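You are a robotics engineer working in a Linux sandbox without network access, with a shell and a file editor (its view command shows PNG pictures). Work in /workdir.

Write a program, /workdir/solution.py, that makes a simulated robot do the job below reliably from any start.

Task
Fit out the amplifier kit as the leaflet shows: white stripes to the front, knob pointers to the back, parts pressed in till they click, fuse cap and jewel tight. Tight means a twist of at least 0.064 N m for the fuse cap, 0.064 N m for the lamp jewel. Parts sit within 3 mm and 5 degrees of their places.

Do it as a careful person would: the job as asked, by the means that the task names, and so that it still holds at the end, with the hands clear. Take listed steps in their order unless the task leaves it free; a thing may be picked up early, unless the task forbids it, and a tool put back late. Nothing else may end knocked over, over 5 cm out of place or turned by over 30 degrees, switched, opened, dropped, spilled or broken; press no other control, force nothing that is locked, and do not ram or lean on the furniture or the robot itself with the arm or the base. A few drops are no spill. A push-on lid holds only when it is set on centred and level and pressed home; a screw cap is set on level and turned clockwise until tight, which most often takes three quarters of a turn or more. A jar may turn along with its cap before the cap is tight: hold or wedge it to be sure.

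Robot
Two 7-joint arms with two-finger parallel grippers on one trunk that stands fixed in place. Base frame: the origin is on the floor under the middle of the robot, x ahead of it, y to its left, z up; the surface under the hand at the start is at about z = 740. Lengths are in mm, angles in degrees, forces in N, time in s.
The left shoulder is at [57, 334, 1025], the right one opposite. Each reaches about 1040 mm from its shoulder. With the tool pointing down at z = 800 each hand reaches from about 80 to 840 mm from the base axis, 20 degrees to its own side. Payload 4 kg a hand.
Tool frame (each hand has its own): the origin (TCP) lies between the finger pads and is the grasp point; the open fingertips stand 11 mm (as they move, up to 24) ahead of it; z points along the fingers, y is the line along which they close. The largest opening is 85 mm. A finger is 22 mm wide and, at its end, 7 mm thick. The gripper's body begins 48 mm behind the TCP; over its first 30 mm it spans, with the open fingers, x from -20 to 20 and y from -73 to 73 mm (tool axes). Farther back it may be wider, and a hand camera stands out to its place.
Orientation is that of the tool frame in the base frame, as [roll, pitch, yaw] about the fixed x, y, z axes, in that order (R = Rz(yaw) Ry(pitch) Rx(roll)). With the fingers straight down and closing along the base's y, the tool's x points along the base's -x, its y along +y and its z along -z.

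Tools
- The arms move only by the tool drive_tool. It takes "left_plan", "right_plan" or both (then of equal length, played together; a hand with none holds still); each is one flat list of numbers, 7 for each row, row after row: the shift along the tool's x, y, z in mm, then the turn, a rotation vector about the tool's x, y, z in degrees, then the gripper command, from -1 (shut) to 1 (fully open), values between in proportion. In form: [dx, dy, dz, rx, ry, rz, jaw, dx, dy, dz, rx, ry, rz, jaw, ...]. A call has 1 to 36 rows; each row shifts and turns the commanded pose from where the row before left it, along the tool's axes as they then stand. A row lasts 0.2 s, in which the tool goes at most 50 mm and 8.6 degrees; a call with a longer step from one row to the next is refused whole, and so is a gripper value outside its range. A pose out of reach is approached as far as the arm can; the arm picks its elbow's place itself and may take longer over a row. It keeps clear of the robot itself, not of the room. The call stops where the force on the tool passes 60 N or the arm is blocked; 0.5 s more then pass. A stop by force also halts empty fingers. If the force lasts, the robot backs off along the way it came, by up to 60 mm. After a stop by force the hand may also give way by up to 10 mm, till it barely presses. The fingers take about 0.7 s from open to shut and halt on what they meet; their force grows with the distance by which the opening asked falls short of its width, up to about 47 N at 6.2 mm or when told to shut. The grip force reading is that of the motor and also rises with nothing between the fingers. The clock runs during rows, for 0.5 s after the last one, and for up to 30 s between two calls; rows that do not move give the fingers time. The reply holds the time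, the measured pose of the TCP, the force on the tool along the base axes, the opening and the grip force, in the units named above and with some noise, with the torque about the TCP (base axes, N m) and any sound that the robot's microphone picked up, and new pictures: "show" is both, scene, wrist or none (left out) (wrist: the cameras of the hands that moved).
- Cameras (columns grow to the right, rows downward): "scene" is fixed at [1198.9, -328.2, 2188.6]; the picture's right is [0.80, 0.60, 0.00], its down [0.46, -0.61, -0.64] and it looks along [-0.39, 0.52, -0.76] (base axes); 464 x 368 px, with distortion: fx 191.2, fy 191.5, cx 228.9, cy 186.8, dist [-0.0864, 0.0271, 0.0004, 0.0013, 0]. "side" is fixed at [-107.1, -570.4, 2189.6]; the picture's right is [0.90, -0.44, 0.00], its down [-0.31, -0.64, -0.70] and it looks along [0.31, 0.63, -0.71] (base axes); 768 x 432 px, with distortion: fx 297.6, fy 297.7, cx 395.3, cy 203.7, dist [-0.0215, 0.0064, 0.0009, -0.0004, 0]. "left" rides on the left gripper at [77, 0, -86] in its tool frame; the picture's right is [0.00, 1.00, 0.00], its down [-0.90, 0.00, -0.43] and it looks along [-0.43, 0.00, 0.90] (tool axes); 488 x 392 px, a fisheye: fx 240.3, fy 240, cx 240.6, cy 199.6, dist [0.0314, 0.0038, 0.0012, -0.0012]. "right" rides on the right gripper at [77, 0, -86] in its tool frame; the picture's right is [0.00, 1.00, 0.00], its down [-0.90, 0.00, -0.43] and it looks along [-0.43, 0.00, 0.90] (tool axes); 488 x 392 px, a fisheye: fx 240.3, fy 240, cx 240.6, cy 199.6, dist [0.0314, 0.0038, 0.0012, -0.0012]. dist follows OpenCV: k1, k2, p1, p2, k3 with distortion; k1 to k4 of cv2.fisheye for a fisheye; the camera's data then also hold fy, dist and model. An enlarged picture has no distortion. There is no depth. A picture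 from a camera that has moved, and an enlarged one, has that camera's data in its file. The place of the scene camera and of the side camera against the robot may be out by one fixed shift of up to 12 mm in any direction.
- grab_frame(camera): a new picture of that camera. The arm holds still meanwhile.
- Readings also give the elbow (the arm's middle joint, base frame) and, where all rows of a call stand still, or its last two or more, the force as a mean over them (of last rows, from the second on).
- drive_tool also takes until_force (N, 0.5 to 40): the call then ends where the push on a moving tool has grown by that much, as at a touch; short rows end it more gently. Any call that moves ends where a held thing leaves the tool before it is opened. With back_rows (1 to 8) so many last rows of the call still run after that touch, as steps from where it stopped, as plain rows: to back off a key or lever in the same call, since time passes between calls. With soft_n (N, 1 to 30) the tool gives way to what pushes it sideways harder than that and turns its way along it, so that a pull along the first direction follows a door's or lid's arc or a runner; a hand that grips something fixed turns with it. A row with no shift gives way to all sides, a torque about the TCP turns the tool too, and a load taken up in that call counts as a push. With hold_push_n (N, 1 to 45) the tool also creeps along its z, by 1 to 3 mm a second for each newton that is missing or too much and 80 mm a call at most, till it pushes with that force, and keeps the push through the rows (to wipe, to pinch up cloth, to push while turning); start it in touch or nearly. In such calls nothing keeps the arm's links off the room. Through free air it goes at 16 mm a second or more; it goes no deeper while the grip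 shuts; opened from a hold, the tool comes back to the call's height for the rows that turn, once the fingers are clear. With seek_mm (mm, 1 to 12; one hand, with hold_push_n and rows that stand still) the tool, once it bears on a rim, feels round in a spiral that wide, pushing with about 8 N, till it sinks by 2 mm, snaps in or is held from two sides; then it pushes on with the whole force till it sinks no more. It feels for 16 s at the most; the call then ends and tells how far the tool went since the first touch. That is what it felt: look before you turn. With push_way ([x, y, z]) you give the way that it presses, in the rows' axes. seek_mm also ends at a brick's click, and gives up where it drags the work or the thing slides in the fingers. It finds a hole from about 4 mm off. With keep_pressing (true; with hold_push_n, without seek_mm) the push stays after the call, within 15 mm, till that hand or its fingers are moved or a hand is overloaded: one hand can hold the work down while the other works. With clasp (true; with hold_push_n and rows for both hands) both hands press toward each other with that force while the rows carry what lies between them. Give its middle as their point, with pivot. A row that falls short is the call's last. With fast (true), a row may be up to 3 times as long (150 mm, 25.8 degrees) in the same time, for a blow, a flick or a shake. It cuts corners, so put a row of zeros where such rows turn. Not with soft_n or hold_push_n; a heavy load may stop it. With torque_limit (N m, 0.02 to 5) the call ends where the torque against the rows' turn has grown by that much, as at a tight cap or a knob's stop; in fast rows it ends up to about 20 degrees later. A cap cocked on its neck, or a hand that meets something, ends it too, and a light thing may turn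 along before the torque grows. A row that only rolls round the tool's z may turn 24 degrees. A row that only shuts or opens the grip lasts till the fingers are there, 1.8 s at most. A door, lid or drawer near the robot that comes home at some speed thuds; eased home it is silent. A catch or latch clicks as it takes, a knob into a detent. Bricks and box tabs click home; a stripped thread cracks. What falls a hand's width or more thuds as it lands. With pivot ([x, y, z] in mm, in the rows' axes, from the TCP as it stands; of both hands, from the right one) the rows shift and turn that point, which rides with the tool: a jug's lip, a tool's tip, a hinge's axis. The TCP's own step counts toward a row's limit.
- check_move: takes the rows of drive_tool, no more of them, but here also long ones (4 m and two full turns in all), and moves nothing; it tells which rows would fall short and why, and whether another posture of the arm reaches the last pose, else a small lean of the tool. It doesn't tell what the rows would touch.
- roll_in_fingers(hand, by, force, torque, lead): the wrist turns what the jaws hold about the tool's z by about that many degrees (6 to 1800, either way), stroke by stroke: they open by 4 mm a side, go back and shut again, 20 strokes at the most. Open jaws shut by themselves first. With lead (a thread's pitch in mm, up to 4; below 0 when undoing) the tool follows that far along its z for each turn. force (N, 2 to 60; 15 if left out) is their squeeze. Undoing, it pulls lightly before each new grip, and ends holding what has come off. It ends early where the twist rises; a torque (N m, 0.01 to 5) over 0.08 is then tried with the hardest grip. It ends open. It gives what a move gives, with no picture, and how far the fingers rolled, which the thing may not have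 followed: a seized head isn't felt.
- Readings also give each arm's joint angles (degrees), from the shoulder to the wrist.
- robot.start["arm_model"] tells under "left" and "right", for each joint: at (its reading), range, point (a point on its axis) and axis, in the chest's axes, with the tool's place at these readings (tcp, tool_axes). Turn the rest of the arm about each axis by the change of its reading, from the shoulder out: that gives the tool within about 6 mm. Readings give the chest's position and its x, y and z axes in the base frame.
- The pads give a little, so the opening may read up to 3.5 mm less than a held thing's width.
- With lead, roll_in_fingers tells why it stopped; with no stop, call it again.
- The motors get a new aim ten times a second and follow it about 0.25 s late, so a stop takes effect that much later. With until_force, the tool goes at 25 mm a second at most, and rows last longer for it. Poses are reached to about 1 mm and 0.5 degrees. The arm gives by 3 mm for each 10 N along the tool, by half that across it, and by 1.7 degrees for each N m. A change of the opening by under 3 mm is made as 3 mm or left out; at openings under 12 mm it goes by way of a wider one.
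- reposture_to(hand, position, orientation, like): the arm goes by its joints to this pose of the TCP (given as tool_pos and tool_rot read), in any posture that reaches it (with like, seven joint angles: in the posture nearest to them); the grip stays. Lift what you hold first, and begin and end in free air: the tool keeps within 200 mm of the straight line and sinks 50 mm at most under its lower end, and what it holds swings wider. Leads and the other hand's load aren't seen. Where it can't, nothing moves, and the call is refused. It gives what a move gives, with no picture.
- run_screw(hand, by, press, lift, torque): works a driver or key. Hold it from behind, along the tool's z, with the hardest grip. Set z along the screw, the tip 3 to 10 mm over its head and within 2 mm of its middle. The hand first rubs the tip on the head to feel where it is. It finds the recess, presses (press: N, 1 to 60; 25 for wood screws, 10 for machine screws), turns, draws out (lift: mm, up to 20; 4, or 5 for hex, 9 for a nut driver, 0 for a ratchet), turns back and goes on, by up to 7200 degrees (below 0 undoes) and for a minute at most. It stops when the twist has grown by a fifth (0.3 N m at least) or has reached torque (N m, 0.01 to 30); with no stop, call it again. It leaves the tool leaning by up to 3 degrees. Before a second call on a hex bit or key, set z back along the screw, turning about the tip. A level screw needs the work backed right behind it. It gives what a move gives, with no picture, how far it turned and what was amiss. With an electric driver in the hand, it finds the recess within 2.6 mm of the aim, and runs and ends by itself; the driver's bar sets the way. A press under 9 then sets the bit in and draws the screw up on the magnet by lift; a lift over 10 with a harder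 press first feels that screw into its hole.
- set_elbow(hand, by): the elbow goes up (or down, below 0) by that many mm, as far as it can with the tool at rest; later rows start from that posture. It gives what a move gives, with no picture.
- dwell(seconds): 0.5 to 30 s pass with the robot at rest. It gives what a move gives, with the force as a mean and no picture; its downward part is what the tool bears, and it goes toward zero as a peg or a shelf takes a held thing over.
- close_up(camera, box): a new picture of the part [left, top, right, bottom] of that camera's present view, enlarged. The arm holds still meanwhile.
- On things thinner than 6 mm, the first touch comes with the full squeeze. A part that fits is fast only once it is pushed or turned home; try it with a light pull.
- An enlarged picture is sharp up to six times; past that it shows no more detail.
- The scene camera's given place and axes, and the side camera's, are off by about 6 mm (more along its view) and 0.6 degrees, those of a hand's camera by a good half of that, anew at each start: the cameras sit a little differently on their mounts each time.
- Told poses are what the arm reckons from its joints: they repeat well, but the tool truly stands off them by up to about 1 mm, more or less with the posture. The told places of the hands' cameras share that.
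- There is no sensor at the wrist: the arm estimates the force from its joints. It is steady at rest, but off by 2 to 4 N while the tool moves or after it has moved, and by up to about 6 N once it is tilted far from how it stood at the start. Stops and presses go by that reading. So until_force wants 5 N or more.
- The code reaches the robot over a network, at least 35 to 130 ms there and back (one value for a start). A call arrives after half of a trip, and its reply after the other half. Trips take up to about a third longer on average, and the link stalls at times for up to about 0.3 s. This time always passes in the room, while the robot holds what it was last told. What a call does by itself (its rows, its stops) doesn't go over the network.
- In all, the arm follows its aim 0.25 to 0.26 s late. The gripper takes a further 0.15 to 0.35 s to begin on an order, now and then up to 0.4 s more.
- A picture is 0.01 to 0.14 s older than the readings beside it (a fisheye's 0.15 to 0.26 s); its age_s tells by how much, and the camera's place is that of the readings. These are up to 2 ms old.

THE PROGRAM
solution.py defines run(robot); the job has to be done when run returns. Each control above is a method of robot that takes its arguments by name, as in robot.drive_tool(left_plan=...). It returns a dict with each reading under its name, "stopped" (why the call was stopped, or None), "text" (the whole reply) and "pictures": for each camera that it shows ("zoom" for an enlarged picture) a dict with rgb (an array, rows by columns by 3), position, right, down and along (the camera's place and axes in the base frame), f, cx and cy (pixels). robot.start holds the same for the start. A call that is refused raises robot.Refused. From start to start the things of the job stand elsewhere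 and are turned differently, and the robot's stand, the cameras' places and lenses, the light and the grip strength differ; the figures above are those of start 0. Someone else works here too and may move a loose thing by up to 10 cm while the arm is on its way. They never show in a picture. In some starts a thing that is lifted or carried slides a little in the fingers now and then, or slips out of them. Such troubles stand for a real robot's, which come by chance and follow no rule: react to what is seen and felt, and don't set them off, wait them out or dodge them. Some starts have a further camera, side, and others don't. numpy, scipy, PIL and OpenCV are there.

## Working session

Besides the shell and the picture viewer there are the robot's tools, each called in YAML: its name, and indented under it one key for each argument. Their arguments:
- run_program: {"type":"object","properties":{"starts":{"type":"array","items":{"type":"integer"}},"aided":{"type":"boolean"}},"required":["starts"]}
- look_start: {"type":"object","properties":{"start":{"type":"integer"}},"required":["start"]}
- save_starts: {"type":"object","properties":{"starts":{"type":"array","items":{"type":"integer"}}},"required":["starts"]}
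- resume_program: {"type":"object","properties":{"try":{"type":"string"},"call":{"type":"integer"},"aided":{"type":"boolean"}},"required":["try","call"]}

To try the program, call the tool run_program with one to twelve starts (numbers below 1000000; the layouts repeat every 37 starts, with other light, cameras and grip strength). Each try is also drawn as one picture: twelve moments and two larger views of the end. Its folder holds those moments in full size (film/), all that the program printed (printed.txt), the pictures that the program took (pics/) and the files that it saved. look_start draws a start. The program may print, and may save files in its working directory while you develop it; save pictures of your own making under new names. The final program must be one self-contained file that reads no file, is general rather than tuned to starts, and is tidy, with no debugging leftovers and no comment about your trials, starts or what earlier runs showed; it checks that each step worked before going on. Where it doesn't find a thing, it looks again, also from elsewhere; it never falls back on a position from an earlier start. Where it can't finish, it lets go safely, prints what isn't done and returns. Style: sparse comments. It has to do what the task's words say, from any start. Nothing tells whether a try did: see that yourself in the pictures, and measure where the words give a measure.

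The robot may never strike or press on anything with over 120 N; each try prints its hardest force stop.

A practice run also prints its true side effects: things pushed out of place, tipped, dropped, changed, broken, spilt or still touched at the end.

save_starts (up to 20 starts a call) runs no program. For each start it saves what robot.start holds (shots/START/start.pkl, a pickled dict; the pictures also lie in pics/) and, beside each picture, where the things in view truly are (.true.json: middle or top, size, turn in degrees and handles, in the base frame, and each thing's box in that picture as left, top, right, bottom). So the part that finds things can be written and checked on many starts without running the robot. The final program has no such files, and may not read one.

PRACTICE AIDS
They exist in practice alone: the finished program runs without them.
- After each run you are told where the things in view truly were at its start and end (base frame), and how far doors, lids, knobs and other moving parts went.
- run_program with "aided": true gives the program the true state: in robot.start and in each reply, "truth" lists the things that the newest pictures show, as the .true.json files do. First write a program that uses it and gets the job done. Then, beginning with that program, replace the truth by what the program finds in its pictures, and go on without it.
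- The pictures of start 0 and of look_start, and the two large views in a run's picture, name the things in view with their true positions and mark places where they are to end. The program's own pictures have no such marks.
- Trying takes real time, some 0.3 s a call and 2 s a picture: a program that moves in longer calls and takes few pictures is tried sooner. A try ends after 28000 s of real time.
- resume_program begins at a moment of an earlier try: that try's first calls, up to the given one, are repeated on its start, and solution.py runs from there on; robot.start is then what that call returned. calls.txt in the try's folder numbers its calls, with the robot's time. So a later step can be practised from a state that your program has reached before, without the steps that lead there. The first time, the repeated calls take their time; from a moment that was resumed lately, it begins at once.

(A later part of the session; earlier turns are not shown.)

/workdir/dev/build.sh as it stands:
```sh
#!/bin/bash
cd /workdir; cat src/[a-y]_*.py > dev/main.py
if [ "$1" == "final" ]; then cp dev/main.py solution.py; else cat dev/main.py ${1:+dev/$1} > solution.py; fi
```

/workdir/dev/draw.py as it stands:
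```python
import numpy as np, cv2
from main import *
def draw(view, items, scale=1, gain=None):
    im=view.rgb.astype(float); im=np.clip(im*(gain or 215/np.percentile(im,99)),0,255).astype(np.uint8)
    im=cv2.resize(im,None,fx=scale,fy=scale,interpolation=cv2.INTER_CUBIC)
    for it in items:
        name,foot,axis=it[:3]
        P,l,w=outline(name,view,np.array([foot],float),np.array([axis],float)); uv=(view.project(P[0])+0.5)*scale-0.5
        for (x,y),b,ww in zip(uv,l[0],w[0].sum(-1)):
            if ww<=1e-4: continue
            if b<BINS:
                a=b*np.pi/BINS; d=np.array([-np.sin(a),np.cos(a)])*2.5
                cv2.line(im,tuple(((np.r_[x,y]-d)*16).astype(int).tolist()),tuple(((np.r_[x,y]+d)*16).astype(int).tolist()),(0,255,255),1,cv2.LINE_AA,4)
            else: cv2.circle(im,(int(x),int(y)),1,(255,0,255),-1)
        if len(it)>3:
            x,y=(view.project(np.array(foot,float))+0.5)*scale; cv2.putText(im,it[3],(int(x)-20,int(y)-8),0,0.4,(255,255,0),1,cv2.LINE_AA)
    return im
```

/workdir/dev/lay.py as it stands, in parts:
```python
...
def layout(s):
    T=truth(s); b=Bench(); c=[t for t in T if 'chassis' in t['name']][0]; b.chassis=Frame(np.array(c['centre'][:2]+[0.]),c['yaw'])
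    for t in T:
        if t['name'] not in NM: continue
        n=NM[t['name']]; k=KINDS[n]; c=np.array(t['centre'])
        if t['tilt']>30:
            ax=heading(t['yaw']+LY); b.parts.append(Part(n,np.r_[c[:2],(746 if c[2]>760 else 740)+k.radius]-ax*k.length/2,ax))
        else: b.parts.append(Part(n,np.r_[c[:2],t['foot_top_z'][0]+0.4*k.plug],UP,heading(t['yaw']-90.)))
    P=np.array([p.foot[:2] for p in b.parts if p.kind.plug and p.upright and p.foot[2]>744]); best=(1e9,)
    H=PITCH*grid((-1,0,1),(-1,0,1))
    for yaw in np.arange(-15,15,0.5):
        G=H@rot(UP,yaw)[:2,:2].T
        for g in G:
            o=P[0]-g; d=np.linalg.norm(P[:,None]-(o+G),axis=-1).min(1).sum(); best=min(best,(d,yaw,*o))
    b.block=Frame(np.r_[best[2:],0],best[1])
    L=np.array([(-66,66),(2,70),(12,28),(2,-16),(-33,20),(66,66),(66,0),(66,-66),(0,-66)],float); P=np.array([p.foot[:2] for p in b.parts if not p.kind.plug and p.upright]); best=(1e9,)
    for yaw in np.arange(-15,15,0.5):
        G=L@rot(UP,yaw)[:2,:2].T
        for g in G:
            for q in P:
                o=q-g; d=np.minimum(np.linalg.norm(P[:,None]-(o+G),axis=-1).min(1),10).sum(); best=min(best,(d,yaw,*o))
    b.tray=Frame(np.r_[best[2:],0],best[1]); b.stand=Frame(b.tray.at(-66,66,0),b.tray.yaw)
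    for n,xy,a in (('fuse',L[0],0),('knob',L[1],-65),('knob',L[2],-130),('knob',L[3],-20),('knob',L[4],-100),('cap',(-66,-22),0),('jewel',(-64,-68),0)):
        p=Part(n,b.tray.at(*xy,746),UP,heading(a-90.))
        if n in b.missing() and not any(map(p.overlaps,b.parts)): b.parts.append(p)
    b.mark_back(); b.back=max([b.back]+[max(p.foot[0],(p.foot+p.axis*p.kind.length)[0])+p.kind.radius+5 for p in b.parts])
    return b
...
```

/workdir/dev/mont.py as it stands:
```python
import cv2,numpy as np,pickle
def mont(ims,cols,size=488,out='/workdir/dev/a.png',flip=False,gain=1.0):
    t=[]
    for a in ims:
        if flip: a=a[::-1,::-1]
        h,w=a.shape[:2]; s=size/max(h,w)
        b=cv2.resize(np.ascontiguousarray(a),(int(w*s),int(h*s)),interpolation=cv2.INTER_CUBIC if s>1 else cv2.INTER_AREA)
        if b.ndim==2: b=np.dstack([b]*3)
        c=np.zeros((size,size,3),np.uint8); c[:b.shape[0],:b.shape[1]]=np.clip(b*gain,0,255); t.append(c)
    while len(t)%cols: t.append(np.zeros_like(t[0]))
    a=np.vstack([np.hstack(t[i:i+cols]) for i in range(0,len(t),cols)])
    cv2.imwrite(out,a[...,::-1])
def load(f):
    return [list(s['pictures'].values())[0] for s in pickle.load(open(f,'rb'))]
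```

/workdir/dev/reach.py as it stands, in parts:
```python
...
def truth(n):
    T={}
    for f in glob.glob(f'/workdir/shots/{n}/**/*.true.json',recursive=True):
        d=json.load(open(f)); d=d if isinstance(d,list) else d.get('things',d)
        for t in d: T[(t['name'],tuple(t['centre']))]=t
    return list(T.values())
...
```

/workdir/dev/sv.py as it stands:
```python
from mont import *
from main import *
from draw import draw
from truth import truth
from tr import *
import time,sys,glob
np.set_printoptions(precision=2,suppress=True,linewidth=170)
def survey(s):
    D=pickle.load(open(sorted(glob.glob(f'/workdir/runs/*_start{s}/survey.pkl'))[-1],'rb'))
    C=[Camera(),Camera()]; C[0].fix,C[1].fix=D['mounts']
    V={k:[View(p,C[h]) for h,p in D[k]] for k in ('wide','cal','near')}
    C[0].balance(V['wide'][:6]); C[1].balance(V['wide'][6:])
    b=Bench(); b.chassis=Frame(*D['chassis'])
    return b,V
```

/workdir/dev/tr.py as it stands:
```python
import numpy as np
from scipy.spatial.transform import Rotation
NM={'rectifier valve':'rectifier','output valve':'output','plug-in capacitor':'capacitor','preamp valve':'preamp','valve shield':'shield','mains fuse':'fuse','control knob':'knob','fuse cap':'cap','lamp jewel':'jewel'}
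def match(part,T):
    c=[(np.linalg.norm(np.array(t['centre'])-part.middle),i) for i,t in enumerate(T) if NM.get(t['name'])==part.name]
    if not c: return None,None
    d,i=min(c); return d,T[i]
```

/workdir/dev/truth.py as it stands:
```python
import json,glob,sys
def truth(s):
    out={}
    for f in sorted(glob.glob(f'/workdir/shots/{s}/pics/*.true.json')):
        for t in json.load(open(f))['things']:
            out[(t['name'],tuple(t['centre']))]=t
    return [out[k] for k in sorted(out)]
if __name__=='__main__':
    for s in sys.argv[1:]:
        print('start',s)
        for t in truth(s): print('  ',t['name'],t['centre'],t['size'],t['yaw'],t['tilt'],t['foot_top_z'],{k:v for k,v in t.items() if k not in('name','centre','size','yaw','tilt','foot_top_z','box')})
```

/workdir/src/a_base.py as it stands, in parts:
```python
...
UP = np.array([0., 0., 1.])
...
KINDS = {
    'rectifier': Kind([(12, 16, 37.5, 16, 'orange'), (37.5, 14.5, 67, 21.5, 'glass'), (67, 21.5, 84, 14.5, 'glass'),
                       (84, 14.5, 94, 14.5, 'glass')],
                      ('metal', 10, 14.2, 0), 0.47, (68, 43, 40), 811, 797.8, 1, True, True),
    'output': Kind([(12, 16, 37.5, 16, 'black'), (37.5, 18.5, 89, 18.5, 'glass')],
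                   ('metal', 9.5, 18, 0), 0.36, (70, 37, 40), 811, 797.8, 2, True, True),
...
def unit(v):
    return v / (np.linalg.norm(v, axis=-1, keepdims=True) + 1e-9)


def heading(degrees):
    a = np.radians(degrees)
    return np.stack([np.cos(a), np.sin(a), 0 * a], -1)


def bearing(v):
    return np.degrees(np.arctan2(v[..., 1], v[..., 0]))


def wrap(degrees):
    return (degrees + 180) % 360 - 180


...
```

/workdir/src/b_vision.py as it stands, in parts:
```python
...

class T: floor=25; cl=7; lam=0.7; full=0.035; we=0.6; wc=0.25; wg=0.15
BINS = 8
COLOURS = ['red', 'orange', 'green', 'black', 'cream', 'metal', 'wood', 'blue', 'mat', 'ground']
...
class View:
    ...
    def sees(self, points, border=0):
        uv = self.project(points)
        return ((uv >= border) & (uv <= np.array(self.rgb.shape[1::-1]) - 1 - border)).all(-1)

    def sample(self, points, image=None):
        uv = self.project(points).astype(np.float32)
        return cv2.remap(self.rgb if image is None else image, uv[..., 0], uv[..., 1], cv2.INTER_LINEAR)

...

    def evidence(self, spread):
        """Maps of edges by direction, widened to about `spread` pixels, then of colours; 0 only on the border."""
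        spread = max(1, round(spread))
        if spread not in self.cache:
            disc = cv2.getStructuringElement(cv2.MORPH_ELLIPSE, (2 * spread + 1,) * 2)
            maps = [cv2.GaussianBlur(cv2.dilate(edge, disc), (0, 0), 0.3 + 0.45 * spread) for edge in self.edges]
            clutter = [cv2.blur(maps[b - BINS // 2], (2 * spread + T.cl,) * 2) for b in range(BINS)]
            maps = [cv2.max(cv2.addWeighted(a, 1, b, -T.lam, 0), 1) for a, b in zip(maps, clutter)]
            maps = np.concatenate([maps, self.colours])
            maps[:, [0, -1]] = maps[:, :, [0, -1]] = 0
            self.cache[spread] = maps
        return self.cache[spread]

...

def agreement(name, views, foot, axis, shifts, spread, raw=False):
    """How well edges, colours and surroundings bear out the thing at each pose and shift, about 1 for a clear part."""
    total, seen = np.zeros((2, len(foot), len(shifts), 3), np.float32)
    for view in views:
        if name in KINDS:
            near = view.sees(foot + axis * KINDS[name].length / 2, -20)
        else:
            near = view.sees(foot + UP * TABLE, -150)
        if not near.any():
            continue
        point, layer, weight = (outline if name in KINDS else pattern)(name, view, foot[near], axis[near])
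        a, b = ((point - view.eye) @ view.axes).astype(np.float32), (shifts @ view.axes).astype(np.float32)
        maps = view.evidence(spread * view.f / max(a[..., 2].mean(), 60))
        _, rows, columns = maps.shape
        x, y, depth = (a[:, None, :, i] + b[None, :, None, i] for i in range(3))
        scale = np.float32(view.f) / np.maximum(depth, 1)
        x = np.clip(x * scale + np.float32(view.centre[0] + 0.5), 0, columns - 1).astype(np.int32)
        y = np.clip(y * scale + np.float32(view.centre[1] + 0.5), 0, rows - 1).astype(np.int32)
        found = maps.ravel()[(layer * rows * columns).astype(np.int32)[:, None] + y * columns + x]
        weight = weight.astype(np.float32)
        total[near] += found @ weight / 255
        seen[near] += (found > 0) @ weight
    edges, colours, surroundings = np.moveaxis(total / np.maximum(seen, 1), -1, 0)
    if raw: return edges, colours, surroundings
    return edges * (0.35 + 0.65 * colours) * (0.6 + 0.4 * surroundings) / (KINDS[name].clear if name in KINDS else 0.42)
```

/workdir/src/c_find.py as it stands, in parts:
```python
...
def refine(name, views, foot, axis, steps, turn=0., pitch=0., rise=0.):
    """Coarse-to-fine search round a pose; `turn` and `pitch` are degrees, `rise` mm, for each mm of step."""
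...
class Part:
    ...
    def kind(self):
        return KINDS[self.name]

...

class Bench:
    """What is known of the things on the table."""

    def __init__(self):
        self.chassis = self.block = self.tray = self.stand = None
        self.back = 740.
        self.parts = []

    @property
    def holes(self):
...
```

```bash
cd /workdir; dev/build.sh; cd dev; sed -i "s/ax=heading(t\['yaw'\]+LY)/ax=heading(t['yaw']+(LY-90 if n=='shield' else LY))/; s/^LY=0/LY=int(os.environ.get('LY',90))/" lay.py; (LY=90 timeout 550 python lay.py 0 1 2 3 4 5 6 7 > /tmp/l1.txt 2>&1 &); LY=270 timeout 550 python lay.py 3 4 7 23 2>&1 | tail -20; sleep 20; cat /tmp/l1.txt
```

```text
3 re:L0 ou:L-8 ou:L-20 ca:L0 ca:R-24 pr:L0 pr:L0 pr:L-4 pr:L30>R0 sh:R0 sh:R0 sh:R0 sh:R0 fu:R0(37) ca:R0~L-4/120 je:R0(31)~R0/90 kn:R0 kn:R0 kn:R0 kn:R-8 13s
4 re:L0 ou:L0 ou:L70>L-8 ca:L0 ca:L-8 pr:L0 pr:L0 pr:L0 pr:L35>L0 sh:R0 sh:R0 sh:R0 sh:R-70>L0 fu:R0(37) ca:R0~L-4/120 je:R-4(31)~R0/90 kn:R0 kn:R0 kn:R0 kn:R0 16s
7 re:L-8>R-20 ou:L-12 ou:L-4 ca:L-36 ca:L0 pr:R-12 pr:L-12 pr:L45>L-4 pr:L-90_L-70>L0 sh:R-8 sh:R-8 sh:R-8 sh:R-70>R0 fu:R-20(40) ca:R-12~R-16/45 je:R0(31)~L0/90 kn:R-4 kn:R0 kn:R0 kn:R0 24s
23 re:L-4 ou:L-4 ou:L65>L-4 ca:L0 ca:L-16 pr:L0 pr:L0 pr:L0 pr:L4 sh:R-4 sh:R-12 sh:R-16 sh:R-24 fu:R0(37) ca:R0~L4/120 je:R-28(40)~R-36/45 kn:R0 kn:R0 kn:R-8 kn:R-24 9s
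0 re:L0 ou:L0 ou:L-4 ca:L0 ca:L-4 pr:L0 pr:L0 pr:L0 pr:L-70>L0 sh:R0 sh:R0 sh:R0 sh:R0 fu:R0(37) ca:R0~L-4/120 je:R-4(31)~L0/90 kn:R0 kn:R0 kn:R0 kn:R0 12s
1 re:L0 ou:L0 ou:L-4 ca:L0 ca:L0 pr:L0 pr:L0 pr:L0 pr:L-70>L0 sh:R-12 sh:R-4 sh:R0 sh:R0 fu:L-20(40) ca:R-12~L-4/120 je:R0(31)~L0/90 kn:R0 kn:R0 kn:R0 kn:R-8 12s
2 re:L0 ou:L0 ou:L-8 ca:L0 ca:L-95_L-70>L-4 pr:L0 pr:L0 pr:L0 pr:L0 sh:R-4 sh:R0 sh:R0 sh:R-4 fu:R0(40) ca:R-4~L-4/120 je:R-4(31)~L0/90 kn:R0 kn:R0 kn:R0 kn:R0 15s
3 re:L0 ou:L-8 ou:L-20 ca:L0 ca:R-24 pr:L0 pr:L0 pr:L-4 pr:R-60>R0 sh:R0 sh:R0 sh:R0 sh:R0 fu:R0(37) ca:R0~L-4/120 je:R0(31)~R0/90 kn:R0 kn:R0 kn:R0 kn:R-8 13s
4 re:L0 ou:L0 ou:L-100_R-70>L-8 ca:L0 ca:L-8 pr:L0 pr:L0 pr:L0 pr:L-70>L0 sh:R0 sh:R0 sh:R0 sh:R-70>L0 fu:R0(37) ca:R0~L-4/120 je:R-4(31)~R0/90 kn:R0 kn:R0 kn:R0 kn:R0 22s
```

```bash
cd /workdir/dev; (LY=90 python lay.py $(seq 5 36) > /tmp/l1.txt 2>&1 &); (LY=270 python lay.py 0 1 2 6 8 12 13 14 17 18 19 20 21 22 24 25 26 27 29 31 35 36 > /tmp/l2.txt 2>&1 &); cd ..; ls runs | tr '\n' ' '; cat dev/lib0.py | head -120
```

```text
003_start0 004_start0 005_start0 006_start0 006_start1 006_start10 006_start11 006_start2 006_start3 006_start4 006_start5 006_start6 006_start7 006_start8 006_start9 007_start16 008_start30 009_start30 010_start16 011_start16 012_start16 013_start16 014_start16 015_start36 016_start36 017_start36 018_start36 019_start36 020_start36 021_start36 022_start16 023_start16 024_start0 024_start16 024_start20 024_start22 024_start23 024_start3 024_start4 024_start7 import numpy as np, pickle
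from scipy.spatial.transform import Rotation as Rot
np.set_printoptions(precision=2, suppress=True, linewidth=170)
UP = np.array([0., 0, 1])
def rot(axis, deg):
    return Rot.from_rotvec(np.asarray(axis, float) * deg, degrees=True).as_matrix()
def R_(yaw, tilt=0):
    """yaw: direction (deg) from the TCP toward the camera; tilt>0 leans the fingers away from the camera side"""
    return rot(UP, yaw) @ np.diag([1., -1, -1]) @ rot([0, 1, 0], -tilt)
LIM = np.array([[-175, 175], [-126, 126], [-175, 175], [2, 145], [-175, 175], [-117, 117], [-175, 175]])
def wrap(a): return (np.asarray(a) + 180) % 360 - 180
def postures(side, p, R):
    M = np.diag([1., side, 1]); p = M @ p; R = M @ R @ np.diag([1., side, 1])
    S = np.array([60, 332, 1025.]); W = p - 309.5 * R[:, 2]; d = W - S; L = np.linalg.norm(d)
    a, b = 420.8, 314.4
    if L > a + b - 1 or L < 245: return np.zeros((0, 8))
    u = d / L; v = UP - u * u[2]; v /= np.linalg.norm(v); w = np.cross(v, u)
    k = (a * a - b * b + L * L) / (2 * L); out = []
    for psi in np.radians(np.arange(-60, 81, 5)):
        E = k * u + np.sqrt(a * a - k * k) * (v * np.cos(psi) + w * np.sin(psi))
        e, f = E / a, (d - E) / b
        q1 = np.degrees(np.arctan2(e[1], e[0])); q2 = np.degrees(np.arccos(e[2]))
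        A = rot(UP, q1) @ rot([0, 1, 0], q2); g = A.T @ f
        q3 = np.degrees(np.arctan2(g[1], g[0])); q4 = np.degrees(np.arccos(g[2]))
        A = A @ rot(UP, q3) @ rot([0, 1, 0], q4); G = A.T @ R @ np.diag([-1., -1, 1])
        q5 = np.degrees(np.arctan2(G[1, 2], G[0, 2])); q6 = np.degrees(np.arccos(G[2, 2])); q7 = np.degrees(np.arctan2(G[2, 1], -G[2, 0]))
        out.append([-q1, q2, q3, q4, q5, q6, q7, np.degrees(psi)])
    return np.array(out)
class Arm:
    def __init__(s, robot, name, st):
        s.robot, s.name, s.st = robot, name, st; s.side = 1 if name == 'left' else -1; s.jaw = 1. if s.get('grip_width') > 84 else -1.
    def get(s, k): return np.array(s.st['r'][s.name + '_' + k])
    @property
    def p(s): return s.get('tool_pos')
    @property
    def R(s): return Rot.from_euler('xyz', s.get('tool_rot'), degrees=True).as_matrix()
    def log(s, tag=''):
        r = s.st['r']
        extra = [l for l in r['text'].split('\n') if not l.startswith(('t:', 'left_', 'right_', 'chest', 'left joints', 'right joints'))]
        print(f"{tag} t={r['t']} p={s.p} rpy={s.get('tool_rot')} F={s.get('wrist_force')} M={s.get('wrist_torque')} w={s.get('grip_width')} g={s.get('grasp_force')}", *extra)
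    def rows(s, rows, **kw):
        s.st['r'] = s.robot.drive_tool(**{s.name + '_plan': [float(x) for r in rows for x in r]}, **kw)
        return s.st['r']
    def move(s, p, R=None, step=45, still=1, **kw):
        p0, R0 = s.p, s.R; R = R0 if R is None else R; p = np.array(p, float)
        rv = Rot.from_matrix(R0.T @ R).as_rotvec(degrees=True)
        n = int(max(np.linalg.norm(p - p0) / step, np.linalg.norm(rv) / 8)) + 1
        rows = []; Rc = R0
        for i in range(n):
            rows.append(list(Rc.T @ (p - p0) / n) + list(rv / n) + [s.jaw]); Rc = Rc @ rot(rv / n, 1)
        return s.rows(rows + [[0] * 6 + [s.jaw]] * still, **kw)
    def by(s, d, **kw): return s.move(s.p + d, **kw)
    def grip(s, width):
        s.jaw = float(np.clip(width / 42.5 - 1, -1, 1)); return s.rows([[0] * 6 + [s.jaw]] * 2)
    def go(s, p, R):
        p = np.array(p, float); Q = postures(s.side, p, R)
        m = np.minimum(Q[:, :7] - LIM[:, 0], LIM[:, 1] - Q[:, :7]).min(1)
        q = Q[np.argmax(np.minimum(m, 15) - 0.05 * abs(Q[:, 7] - 25)), :7]
        s.st['r'] = s.robot.reposture_to(hand=s.name, position=[float(x) for x in p], orientation=[float(x) for x in Rot.from_matrix(R).as_euler('xyz', degrees=True)], like=[float(x) for x in q])
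        return q
    def snap(s, at=None, size=80):
        if at is None: r = s.robot.grab_frame(camera=s.name)
        else:
            q = s.R.T @ (np.array(at, float) - s.p) - np.array([77, 0, -86])
            c = np.array([q[1], q @ [-0.903, 0, -0.429], q @ [-0.429, 0, 0.903]])
            rr = np.hypot(c[0], c[1]); th = np.arctan2(rr, c[2]); d = th * (1 + 0.0314 * th ** 2)
            u, v = 240.6 + 240 * d * c[0] / rr, 199.6 + 240 * d * c[1] / rr; k = size / np.linalg.norm(c) * 120
            r = s.robot.close_up(camera=s.name, box=[int(max(0, u - k)), int(max(0, v - k)), int(min(487, u + k)), int(min(391, v + k))])
        r = dict(r); r['hand'] = s.name; r['reading'] = {k: v for k, v in s.st['r'].items() if k.startswith(s.name)}
        s.st['saves'].append(r); pickle.dump(s.st['saves'], open('saves.pkl', 'wb'))
        return r
def setup(robot):
    st = {'r': robot.start, 'saves': []}
    return Arm(robot, 'left', st), Arm(robot, 'right', st)
def things(r, name): return [t for t in r['truth'] if name in t['name']]
def chassis(r):
    t = things(r, 'chassis')[0]; R = rot(UP, t['yaw']); c = np.array(t['centre'][:2] + [0])
    return lambda x, y, z: c + R @ [x, y, z], t['yaw']
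import cv2
from scipy.optimize import least_squares
def project(p, X):
    X=np.asarray(X,float)-p['position']
    c=np.stack([X@p['right'],X@p['down'],X@p['along']],-1)
    if p.get('model')=='fisheye':
        r=np.hypot(c[...,0],c[...,1])+1e-9; th=np.arctan2(r,c[...,2]); k=p['dist']; t2=th*th
        d=th*(1+t2*(k[0]+t2*(k[1]+t2*(k[2]+t2*k[3]))))/r
    else: d=1/c[...,2]
    return np.stack([p['cx']-0.5+p['f']*c[...,0]*d, p['cy']-0.5+p.get('fy',p['f'])*c[...,1]*d],-1)
def corr(p,d):
    B=np.stack([p['right'],p['down'],p['along']],1); U,_,V=np.linalg.svd(B); B=U@V
    q=dict(p); q['position']=p['position']+B@d[:3]; B=B@Rot.from_rotvec(d[3:6],degrees=True).as_matrix()
    q['right'],q['down'],q['along']=B.T
    return q
def patch(p,c,R,half,res):
    g=np.arange(-half,half+res/2,res); X=c+g[None,:,None]*R[:,0]+g[:,None,None]*R[:,1]
    uv=project(p,X).astype(np.float32); h,w=p['rgb'].shape[:2]
    return cv2.remap(p['rgb'],uv[...,0],uv[...,1],cv2.INTER_CUBIC), ((uv>0).all() and (uv[...,0]<w).all() and (uv[...,1]<h).all())
def find(p,c,R,srch=8):
    res=0.25
    g=np.arange(-11.5,11.6,res); x,y=np.meshgrid(g,g); T=np.ones_like(x)
    for a in np.radians(np.arange(22.5,360,45)): T*=np.clip((np.hypot(x-8.73*np.cos(a),y-8.73*np.sin(a))-1.7)/0.6+0.5,0,1)
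    M=((np.hypot(x,y)>6)&~((abs(x)<3)&(y<0)&(y>-7.5))&(np.hypot(x,y)<11.5)).astype(np.float32); T=T.astype(np.float32)
    o,ok=patch(p,c,R,11.5+srch,res)
    if not ok: return
    m=np.nan_to_num(cv2.matchTemplate(o[...,0].astype(np.float32),T,cv2.TM_CCOEFF_NORMED,mask=M))
    j,i=np.unravel_index(m.argmax(),m.shape)
    if m[j,i]<0.7 or min(i,j)<1 or max(i,j)>len(m)-2: return
    f=lambda a,b,c:0.5*(a-c)/(a-2*b+c)
    return c+R@[(i+f(*m[j,i-1:i+2]))*res-srch,(j+f(*m[j-1:j+2,i]))*res-srch,0]
SO=np.array([(-72,64),(0,64),(72,64),(-160,-8),(-90,-4),(-30,-4),(30,-4),(90,-4),(160,-8)],float)
def calibrate(robot,L,R):
    C,cy=chassis(robot.start); V=[]
    R.go([330,-400,1000], R_(180))
    for A in (L,R):
        for (x,y,z,yaw) in ((0,10,960,-90),(0,0,930,-20),(0,0,930,-160)):
            A.go(C(x,y,z), R_(cy+yaw)); A.rows([[0]*6+[1]]*2)
            V.append((A is R,A.snap(C(x,y,806),240)['pictures']['zoom']))
        A.go([330,400*A.side,1000], R_(180))
    x=np.r_[np.zeros(12),C(0,0,0)[:2],cy]
    W=lambda x: np.r_[x[12:14],0]+np.c_[SO,np.full(9,811)]@rot(UP,x[14]).T
```

View /workdir/start0/pics/000_scene.png

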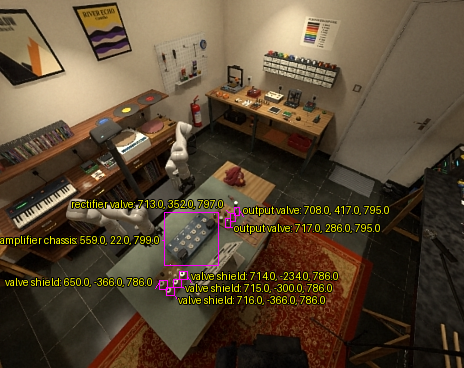

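```bash
cd /workdir/dev; python - <<'E'
from sv import *
ims=[]
for s in (0,16):
    b,V=survey(s)
    print([v.rgb.shape for v in V['near']])
    ims+=[V['near'][0].rgb,V['near'][2].rgb,V['near'][3].rgb]
mont(ims,3,600,gain=1.3)
E
```

```text
[(488, 488, 3), (488, 488, 3), (488, 488, 3), (488, 488, 3)]
[(488, 488, 3), (488, 488, 3), (488, 488, 3), (488, 488, 3)]
```

View /workdir/dev/a.png

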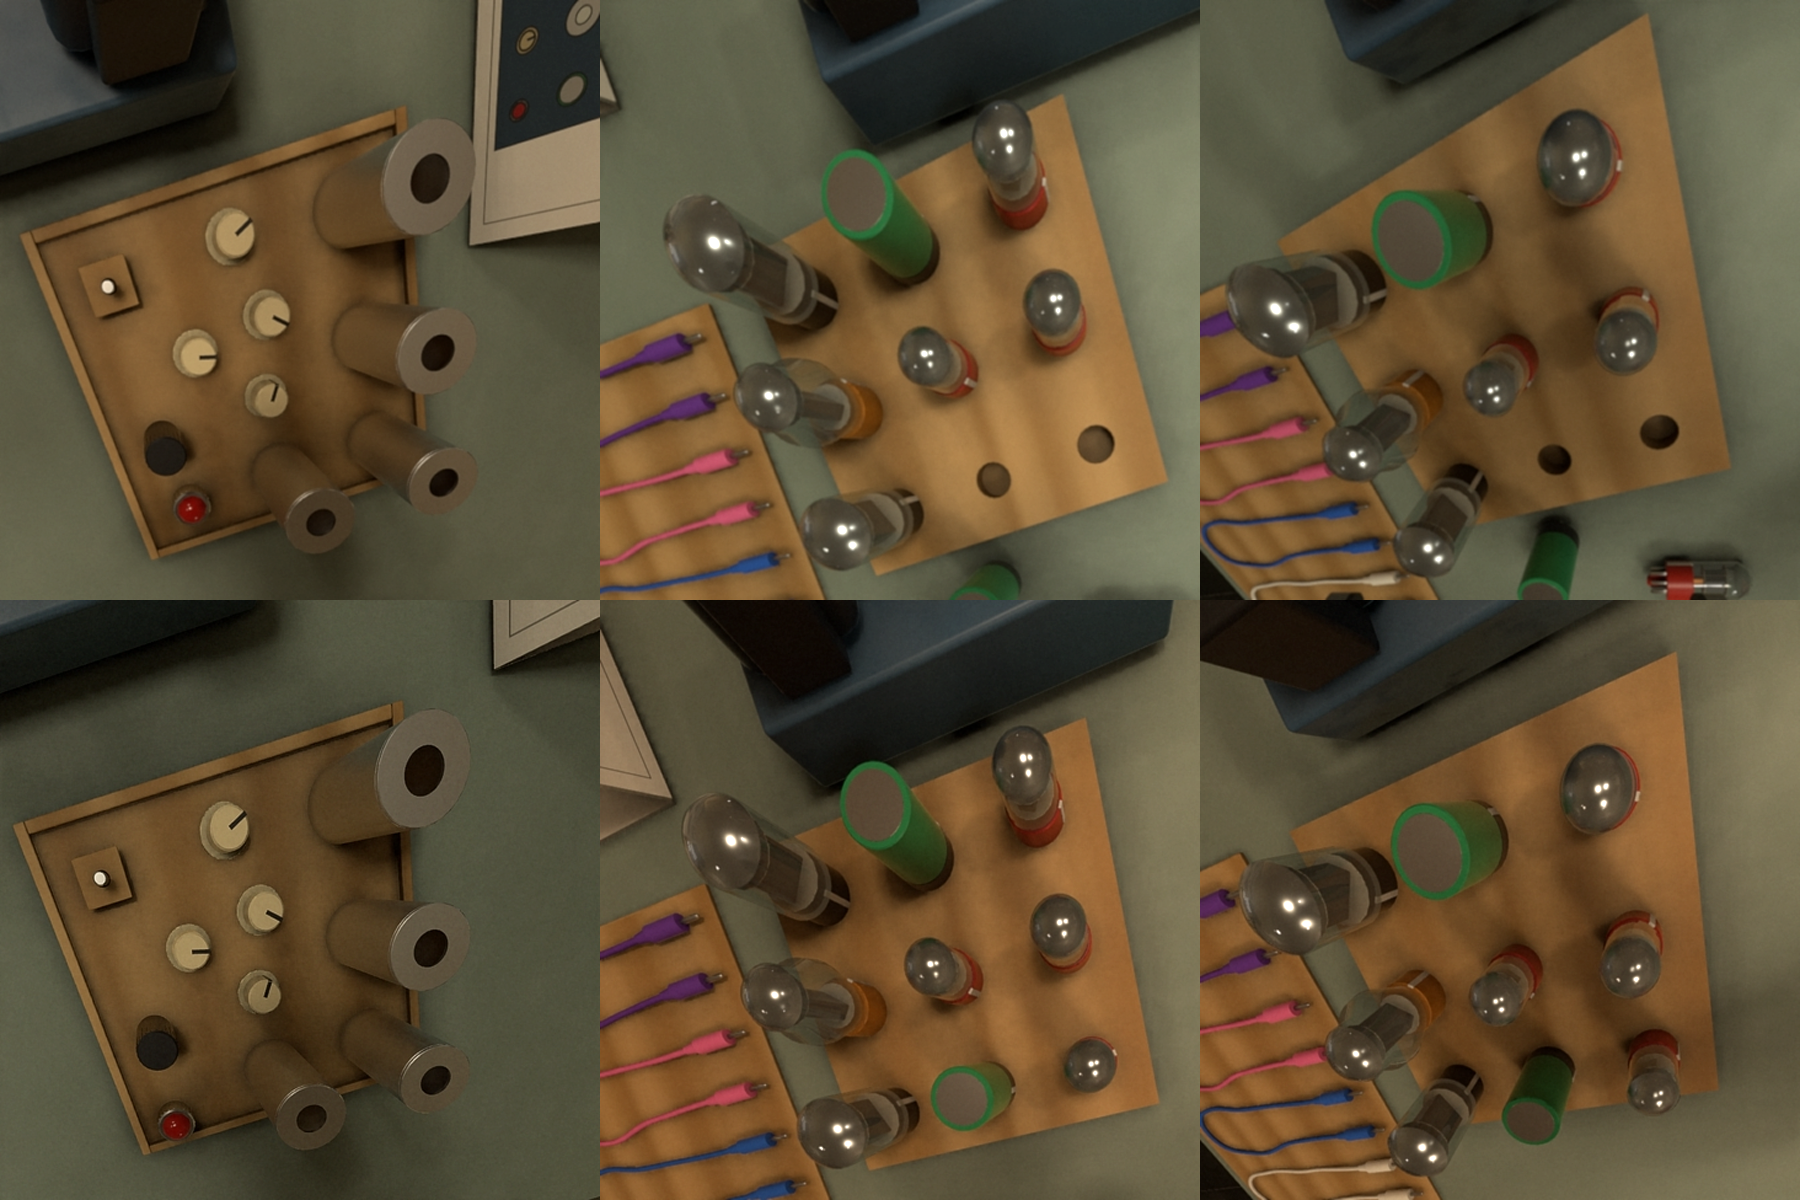

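```bash
cd /workdir; python - <<'E'
import re
s=open('src/b_vision.py').read()
s=s.replace("class T: floor=25; cl=7; lam=0.7; full=0.035; we=0.6; wc=0.25; wg=0.15\n","")
s=s.replace("T.floor","25").replace("T.cl","7").replace("-T.lam","-0.7").replace("T.full","0.035")
s=s.replace(", spread, raw=False):",", spread):").replace("    if raw: return edges, colours, surroundings\n","")
open('src/b_vision.py','w').write(s)
s=open('src/c_find.py').read()
s=s.replace('''class Bench:
''','''def read_mark(part, view):
    """The contrast of the part's stripe or pointer in the picture, and the way that its mark then faces."""
    angles, frame = np.arange(0., 360, 0.5), part.frame
    out, round_it = heading(angles) @ frame.T, heading(angles + 90) @ frame.T
    blue = cv2.GaussianBlur(np.log(view.rgb[..., 2] + np.float32(12)), (0, 0), 0.7)
    if part.kind.plug:
        low, radius, high = part.kind.walls[0][:3]
        line = part.foot + np.linspace(low + 2, high - 2, 9)[:, None, None] * part.axis + (radius + 0.5) * out
        shown, half = out @ unit(np.cross(part.axis, np.cross(view.eye - part.foot, part.axis))) > 0.4, 1.5
    else:
        line = part.foot + (part.kind.length + 0.3) * part.axis - np.linspace(4, 9, 9)[:, None, None] * out
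        shown, half, blue = True, 0.8, -blue
    left, *middle, right = (view.sample(line + k * half * round_it, blue) for k in (-2.2, -0.5, 0, 0.5, 2.2))
    contrast = np.median(np.mean(middle, 0) - np.maximum(left, right), 0) * shown * view.sees(line[4], 3)
    k = contrast.argmax()
    weight = np.maximum(contrast - 0.4 * contrast[k], 0) * (abs(wrap(angles - angles[k])) < 15)
    return contrast[k], unit(weight @ out)


class Bench:
''')
open('src/c_find.py','w').write(s)
E
dev/build.sh; cd dev; cat > t5.py <<'E'
from sv import *
for s in map(int,sys.argv[1:]):
    b,V=survey(s); T_=truth(s); vs=V['near']; out=[]
    for t in T_:
        n=NM.get(t['name'])
        if n and KINDS[n].keyed and t['tilt']<10:
            foot=np.r_[t['centre'][:2],t['foot_top_z'][0]+0.4*KINDS[n].plug]; r=[]
            for v in vs:
                if not v.sees(foot,20): continue
                sc,f,_=refine(n,[v],foot,UP,(0.6,0.25)); c,m=read_mark(Part(n,f,UP),v)
                r.append(f"{c:.2f}/{wrap(bearing(m)-t['yaw']+90):.0f}")
            out.append(n[:2]+':'+','.join(r))
    print(s,' '.join(out))
E
python t5.py 0 3 4 7 16 20 22 23; grep -h -o "[a-z][a-z]:[^ ]*\(FAIL\|([0-9]*)\)[^ ]*" /tmp/l1.txt /tmp/l2.txt | grep -v "fu:R0(\|je:R0(3\|je:R-4(3" | sort | uniq -c
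```

```text
0 kn:0.99/2,1.05/1 kn:1.15/-0,0.99/1 ou:1.01/1,1.12/-1 ou:1.19/1,1.25/-1 ca:0.03/-159,0.34/-1 ca:-0.00/0 pr:-0.00/136,0.68/1 pr:0.14/-2,0.29/1 pr:0.89/1,0.01/81 re:0.10/-138,0.80/-2
3 kn:1.20/1,1.26/-2 ou:1.17/1,1.00/1 ou:0.95/-0,0.96/2 ca:0.00/-121,0.53/-1 ca:0.23/-0,0.02/135 pr:-0.00/140,0.57/2 pr:0.40/1,0.07/5 pr:0.80/-0,-0.00/-130 re:0.07/-135,0.89/-2
4 kn:0.95/0,0.92/2 ou:1.15/-1,1.05/1 ca:0.04/-136,0.11/-25 ca:0.81/-1,0.16/69 pr:0.03/-177,0.80/1 pr:0.16/-2,0.02/42 pr:0.96/0,0.04/70 re:0.07/-65,1.03/-1
7 kn:1.32/-3,1.36/-0 kn:1.41/3,1.27/5 ou:1.30/-0,1.33/1 ou:1.11/-1,1.10/1 ca:0.03/-137,0.63/-1 ca:0.54/-1,0.08/132 pr:0.29/-5,0.31/-1 pr:0.92/-1,-0.00/-130 re:0.12/-134,0.97/-2
16 kn:1.16/-5,1.26/-1 ou:1.11/0,1.26/2 ou:1.14/-1,1.04/1 ca:0.07/-138,0.38/-2 ca:0.42/-1,0.05/136 pr:0.28/-3,0.15/-1 pr:-0.00/140,0.49/2 pr:0.25/-2,0.05/79 pr:0.88/1,0.00/19 re:0.04/-138,0.95/-2
20 kn:1.15/0,1.22/-2 ou:1.32/1,0.93/1 ou:1.04/-3,1.20/1 ca:-0.00/150,0.15/0 ca:0.38/-1,0.08/143 pr:0.13/-1,0.01/-43 pr:0.90/1,-0.00/-130 re:0.03/-134,0.89/1
22 kn:1.12/-4,1.20/0 ou:1.14/-1,1.13/1 ou:0.92/1,1.01/0 ca:0.02/-152,0.54/-1 ca:0.32/-1,0.04/86 pr:0.22/-3,0.47/1 pr:-0.00/140,0.26/0 re:0.07/-136,0.89/-4
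23 kn:1.21/-4,1.32/2 kn:1.37/-0,1.24/-2 ou:1.02/-0,0.98/0 ca:0.46/-1,0.09/-0 ca:0.01/-144,0.49/-2 pr:0.11/-1,0.25/2 pr:0.00/-148,0.64/1 pr:0.21/-1,0.47/-2 pr:0.93/2,0.10/11 re:0.11/-139,0.95/-1
      1 fu:L-20(40)
      1 fu:R-20(40)
      2 je:L-32(44)~L0/90
      1 je:R-12(35)~R-20/60
      1 je:R-8(33)~L0/90
      2 kn:R-16(30)
      1 ou:FAIL
      1 ou:L85_(80)R-70>L0
      1 pr:L-90_(94)L-70>L0
      1 pr:R-90_(61)L-70>R0
      1 pr:R-90_(86)L-70>L0
      1 pr:R90_(61)L-70>R0
      1 pr:R90_(86)L-70>L0
```

```bash
cd /workdir; grep FAIL /tmp/l1.txt /tmp/l2.txt | cut -c1-150; wc -l /tmp/l1.txt /tmp/l2.txt; cat runs/016_start36/printed.txt | cut -c1-330 | head -60
```

```text
/tmp/l2.txt:6 re:L0 ou:L0 ou:FAIL ca:R-8 ca:L0 pr:R0 pr:L-4 pr:L0 pr:R90_(86)L-70>L0 sh:R0 sh:R0 sh:R0 sh:R0 fu:R0(37) ca:R0~R4/120 je:R-4(31)~L0/90 k
  10 /tmp/l1.txt
  10 /tmp/l2.txt
  20 total
shield touch t=143.9 p=[528.6  27.6 895.2] rpy=[-179.9    0.   180. ] F=[0.4 0.2 3.9] M=[0.02 0.15 0.  ] w=36.8 g=55.6 stopped in row 24 (right hand): the force on the tool changed by as much as was asked; the commanded pose now lies on the row's line, as far along as the tool got
  sunk 59.799999999999955
shield push 10 t=146.1 p=[528.7  27.8 895.2] rpy=[-179.9    0.   179.9] F=[-0.9  0.2 10. ] M=[-0.07  0.25 -0.01] w=36.8 g=55.7
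shield push 20 t=148.3 p=[530.3  28.7 894.6] rpy=[-179.9    0.4  179.9] F=[ 0.4 -0.2 19.1] M=[-0.3   0.2  -0.11] w=36.8 g=56.1
shield push 30 t=150.5 p=[528.6  27.1 877.5] rpy=[-180.     0.4 -179.9] F=[-7.2 -6.8 30. ] M=[-0.29  0.45  0.04] w=36.8 g=55.8 heard: snap
  sunk 77.5 snap
open t=152.7 p=[528.6  27.  877.5] rpy=[-180.     0.4 -179.9] F=[1.2 0.4 3.8] M=[-0.16  0.32 -0.01] w=49.6 g=0.1
[{'name': 'preamp valve', 'centre': [529.0, 27.0, 834.0], 'size': [29.0, 29.0, 72.0], 'yaw': -90.0, 'tilt': 0, 'foot_top_z': [798.0, 869.0]}, {'name': 'valve shield', 'centre': [529.0, 27.0, 836.0], 'size': [37.0, 37.0, 80.0], 'yaw': -93.0, 'tilt': 0, 'foot_top_z': [796.0, 876.0]}]
grip t=176.1 p=[ 606.3 -260.6  773.7] rpy=[ 179.7    0.4 -156.5] F=[ 1.6 -2.8  2.6] M=[0.22 0.2  0.  ] w=19.5 g=55.8
knob touch t=198.1 p=[467.4 -32.5 827.3] rpy=[-179.9    0.   180. ] F=[2.5 0.2 2.9] M=[ 0.03  0.47 -0.01] w=19.5 g=55.7 stopped in row 12 (right hand): the force on the tool changed by as much as was asked; the commanded pose now lies on the row's line, as far along as the tool got
  sunk 10.700000000000045
knob push 10 t=200.3 p=[467.6 -32.3 827.2] rpy=[180.    0.2 179.9] F=[ 2.3 -0.1  9.6] M=[-0.03  0.45 -0.02] w=19.5 g=55.4
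knob push 20 t=202.6 p=[467.6 -32.3 827.1] rpy=[180.    0.3 179.9] F=[-0.3 -2.5 20.7] M=[-0.08  0.53 -0.01] w=19.5 g=55.8
knob push 30 t=204.8 p=[467.6 -32.2 827. ] rpy=[ 180.     0.4 -180. ] F=[-2.5 -4.5 29.8] M=[-0.15  0.58 -0.02] w=19.5 g=55.7
knob push 40 t=206.9 p=[467.5 -32.5 825. ] rpy=[-179.9    0.4 -180. ] F=[-4.  -5.8 39.9] M=[-0.3   0.77  0.02] w=19.5 g=56.1 heard: snap
  sunk 13.0 snap
open t=209.2 p=[467.5 -32.6 825. ] rpy=[-179.9    0.4 -180. ] F=[3.4 1.2 2.7] M=[-0.08  0.62  0.04] w=32.3 g=0.0
[{'name': 'control knob', 'centre': [466.0, -32.0, 807.0], 'size': [26.0, 26.0, 18.0], 'yaw': -91.0, 'tilt': 0, 'foot_top_z': [798.0, 816.0]}]
grip t=219.4 p=[ 537.1 -259.5  791.6] rpy=[-179.9    0.  -179.9] F=[ 2.8 -0.8  3.4] M=[ 0.07  0.44 -0.13] w=6.3 g=54.4
fuse touch t=230.5 p=[464.3 159.  841.6] rpy=[-179.8    0.1  179.9] F=[0.9 0.5 3.2] M=[ 0.04  0.15 -0.04] w=6.3 g=54.4 stopped in row 14 (right hand): the force on the tool changed by as much as was asked; the commanded pose now lies on the row's line, as far along as the tool got
  sunk 16.399999999999977
fuse push 10 t=232.7 p=[464.3 159.1 841.6] rpy=[-179.8    0.1  179.9] F=[-0.6 -1.8 10.2] M=[-0.07  0.24 -0.03] w=6.3 g=54.2
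fuse push 20 t=234.9 p=[464.4 159.1 841.5] rpy=[179.9   0.3 179.9] F=[-1.8 -3.5 19.8] M=[ 0.    0.3  -0.09] w=6.3 g=54.5
fuse push 30 t=237.2 p=[465.  159.8 841.4] rpy=[179.8   0.5 179.9] F=[-3.  -5.4 28.8] M=[-0.18  0.28 -0.08] w=6.3 g=54.1
fuse push 40 t=239.4 p=[465.1 159.9 840.9] rpy=[179.8   0.7 179.9] F=[-6.  -9.8 39.6] M=[-0.26  0.28 -0.06] w=6.3 g=54.1
  sunk 17.100000000000023 None
open t=241.7 p=[465.1 159.7 840.9] rpy=[179.8   0.7 179.9] F=[ 0.3 -0.2  1.7] M=[ 0.02  0.08 -0.08] w=19.9 g=0.0
[{'name': 'mains fuse', 'centre': [464.0, 160.0, 812.0], 'size': [6.0, 6.0, 32.0], 'yaw': -92.0, 'tilt': 0, 'foot_top_z': [796.0, 828.0]}]
grip t=253.9 p=[ 535.2 -348.6  792.4] rpy=[ 179.9    0.1 -179.8] F=[2.5 0.7 2.7] M=[-0.09  0.49 -0.02] w=22.9 g=55.4
cap touch t=265.5 p=[463.4 159.5 858.1] rpy=[ 179.9    0.  -179.7] F=[1.5 0.5 2. ] M=[-0.02  0.2   0.03] w=22.9 g=55.3 stopped in row 13 (right hand): the force on the tool changed by as much as was asked; the commanded pose now lies on the row's line, as far along as the tool got
```

```bash
cd /workdir; grep -h -i "stopped\|seek\|felt\|sank" runs/0{11,12,13,14,15,17,18,19,20,21}_*/printed.txt | sed 's/.*g=[0-9.]* //' | sed 's/[0-9.-]\+/N/g' | sort | uniq -c | sort -rn | head -20 | cut -c1-400
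```

```text
      3 stopped in row N (left hand): the force on the tool changed by as much as was asked; the commanded pose now lies on the row's line, as far along as the tool got
      3   sunk N dict_keys(['stopped', 'text', 't', 'left_tool_pos', 'left_tool_rot', 'left_wrist_force', 'left_mean force', 'left_wrist_torque', 'left_grip_width', 'left_grasp_force', 'left_joint angles', 'left_elbow', 'right_tool_pos', 'right_tool_rot', 'right_wrist_force', 'right_mean force', 'right_wrist_torque', 'right_grip_width', 'right_grasp_force', 'right_joint angles', 'right_elbow', "le
      2 the right tool went since the first touch: [N, N, N] stopped in row N (right hand): it sank and bears again, or is held from two sides; the commanded pose is now the measured one
      2 stopped in row N (right hand): the torque grew by the amount asked; the commanded pose is now the measured one
      2 fingers rolled: N strokes: N stopped: the twist at the wrist rose to the torque asked for
      1 touch [ N N  N] N F [ N N  N] M [ N  N  N] None stopped in row N (right hand): the force on the tool changed by as much as was asked; the commanded pose now lies on the row's line, as far along as the tool got
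      1 probe N N N sunk N lat [N N] F [N N  N] stopped in row N (left hand): the force on the tool changed by as much as was asked; the commanded pose now lies on the row's line, as far along as the tool got
      1 probe N N N sunk N lat [N  N] F [ N N  N ] stopped in row N (left hand): the force on the tool changed by as much as was asked; the commanded pose now lies on the row's line, as far along as the tool got
      1 heard: pop fingers rolled: N strokes: N stopped: it has come off its thread and is still held
```

```bash
cd /workdir; df -h . | tail -1; ls runs/024_start0 runs/024_start0/pics | head -30; cat runs/024_start0/pics/$(ls runs/024_start0/pics | grep json | tail -1); tail -5 runs/024_start0/calls.txt | cut -c1-200; du -sh runs/024_start0
```

```text
/dev/vda        252G  2.3G   79G   3% /
runs/024_start0:
calls.txt
film
film.png
pics
printed.txt
solution.py
survey.pkl

runs/024_start0/pics:
000_left.json
000_left.png
000_right.json
000_right.png
000_scene.json
000_scene.png
000_side.json
000_side.png
017_zoom.json
017_zoom.png
020_zoom.json
020_zoom.png
027_zoom.json
027_zoom.png
034_zoom.json
034_zoom.png
038_zoom.json
038_zoom.png
041_zoom.json
041_zoom.png
{"position": [562.4, 290.3, 1009.5], "right": [-0.9283, 0.3095, -0.2062], "down": [0.1352, 0.7975, 0.588], "along": [0.3464, 0.5179, -0.7821], "f": 367.0, "cx": 270.8, "cy": 425.3, "age_s": 0.193}131 199.6 s drive_tool
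132 200.8 s drive_tool
133 201.9 s drive_tool
134 203.1 s drive_tool
135 203.2 s close_up
27M	runs/024_start0
```

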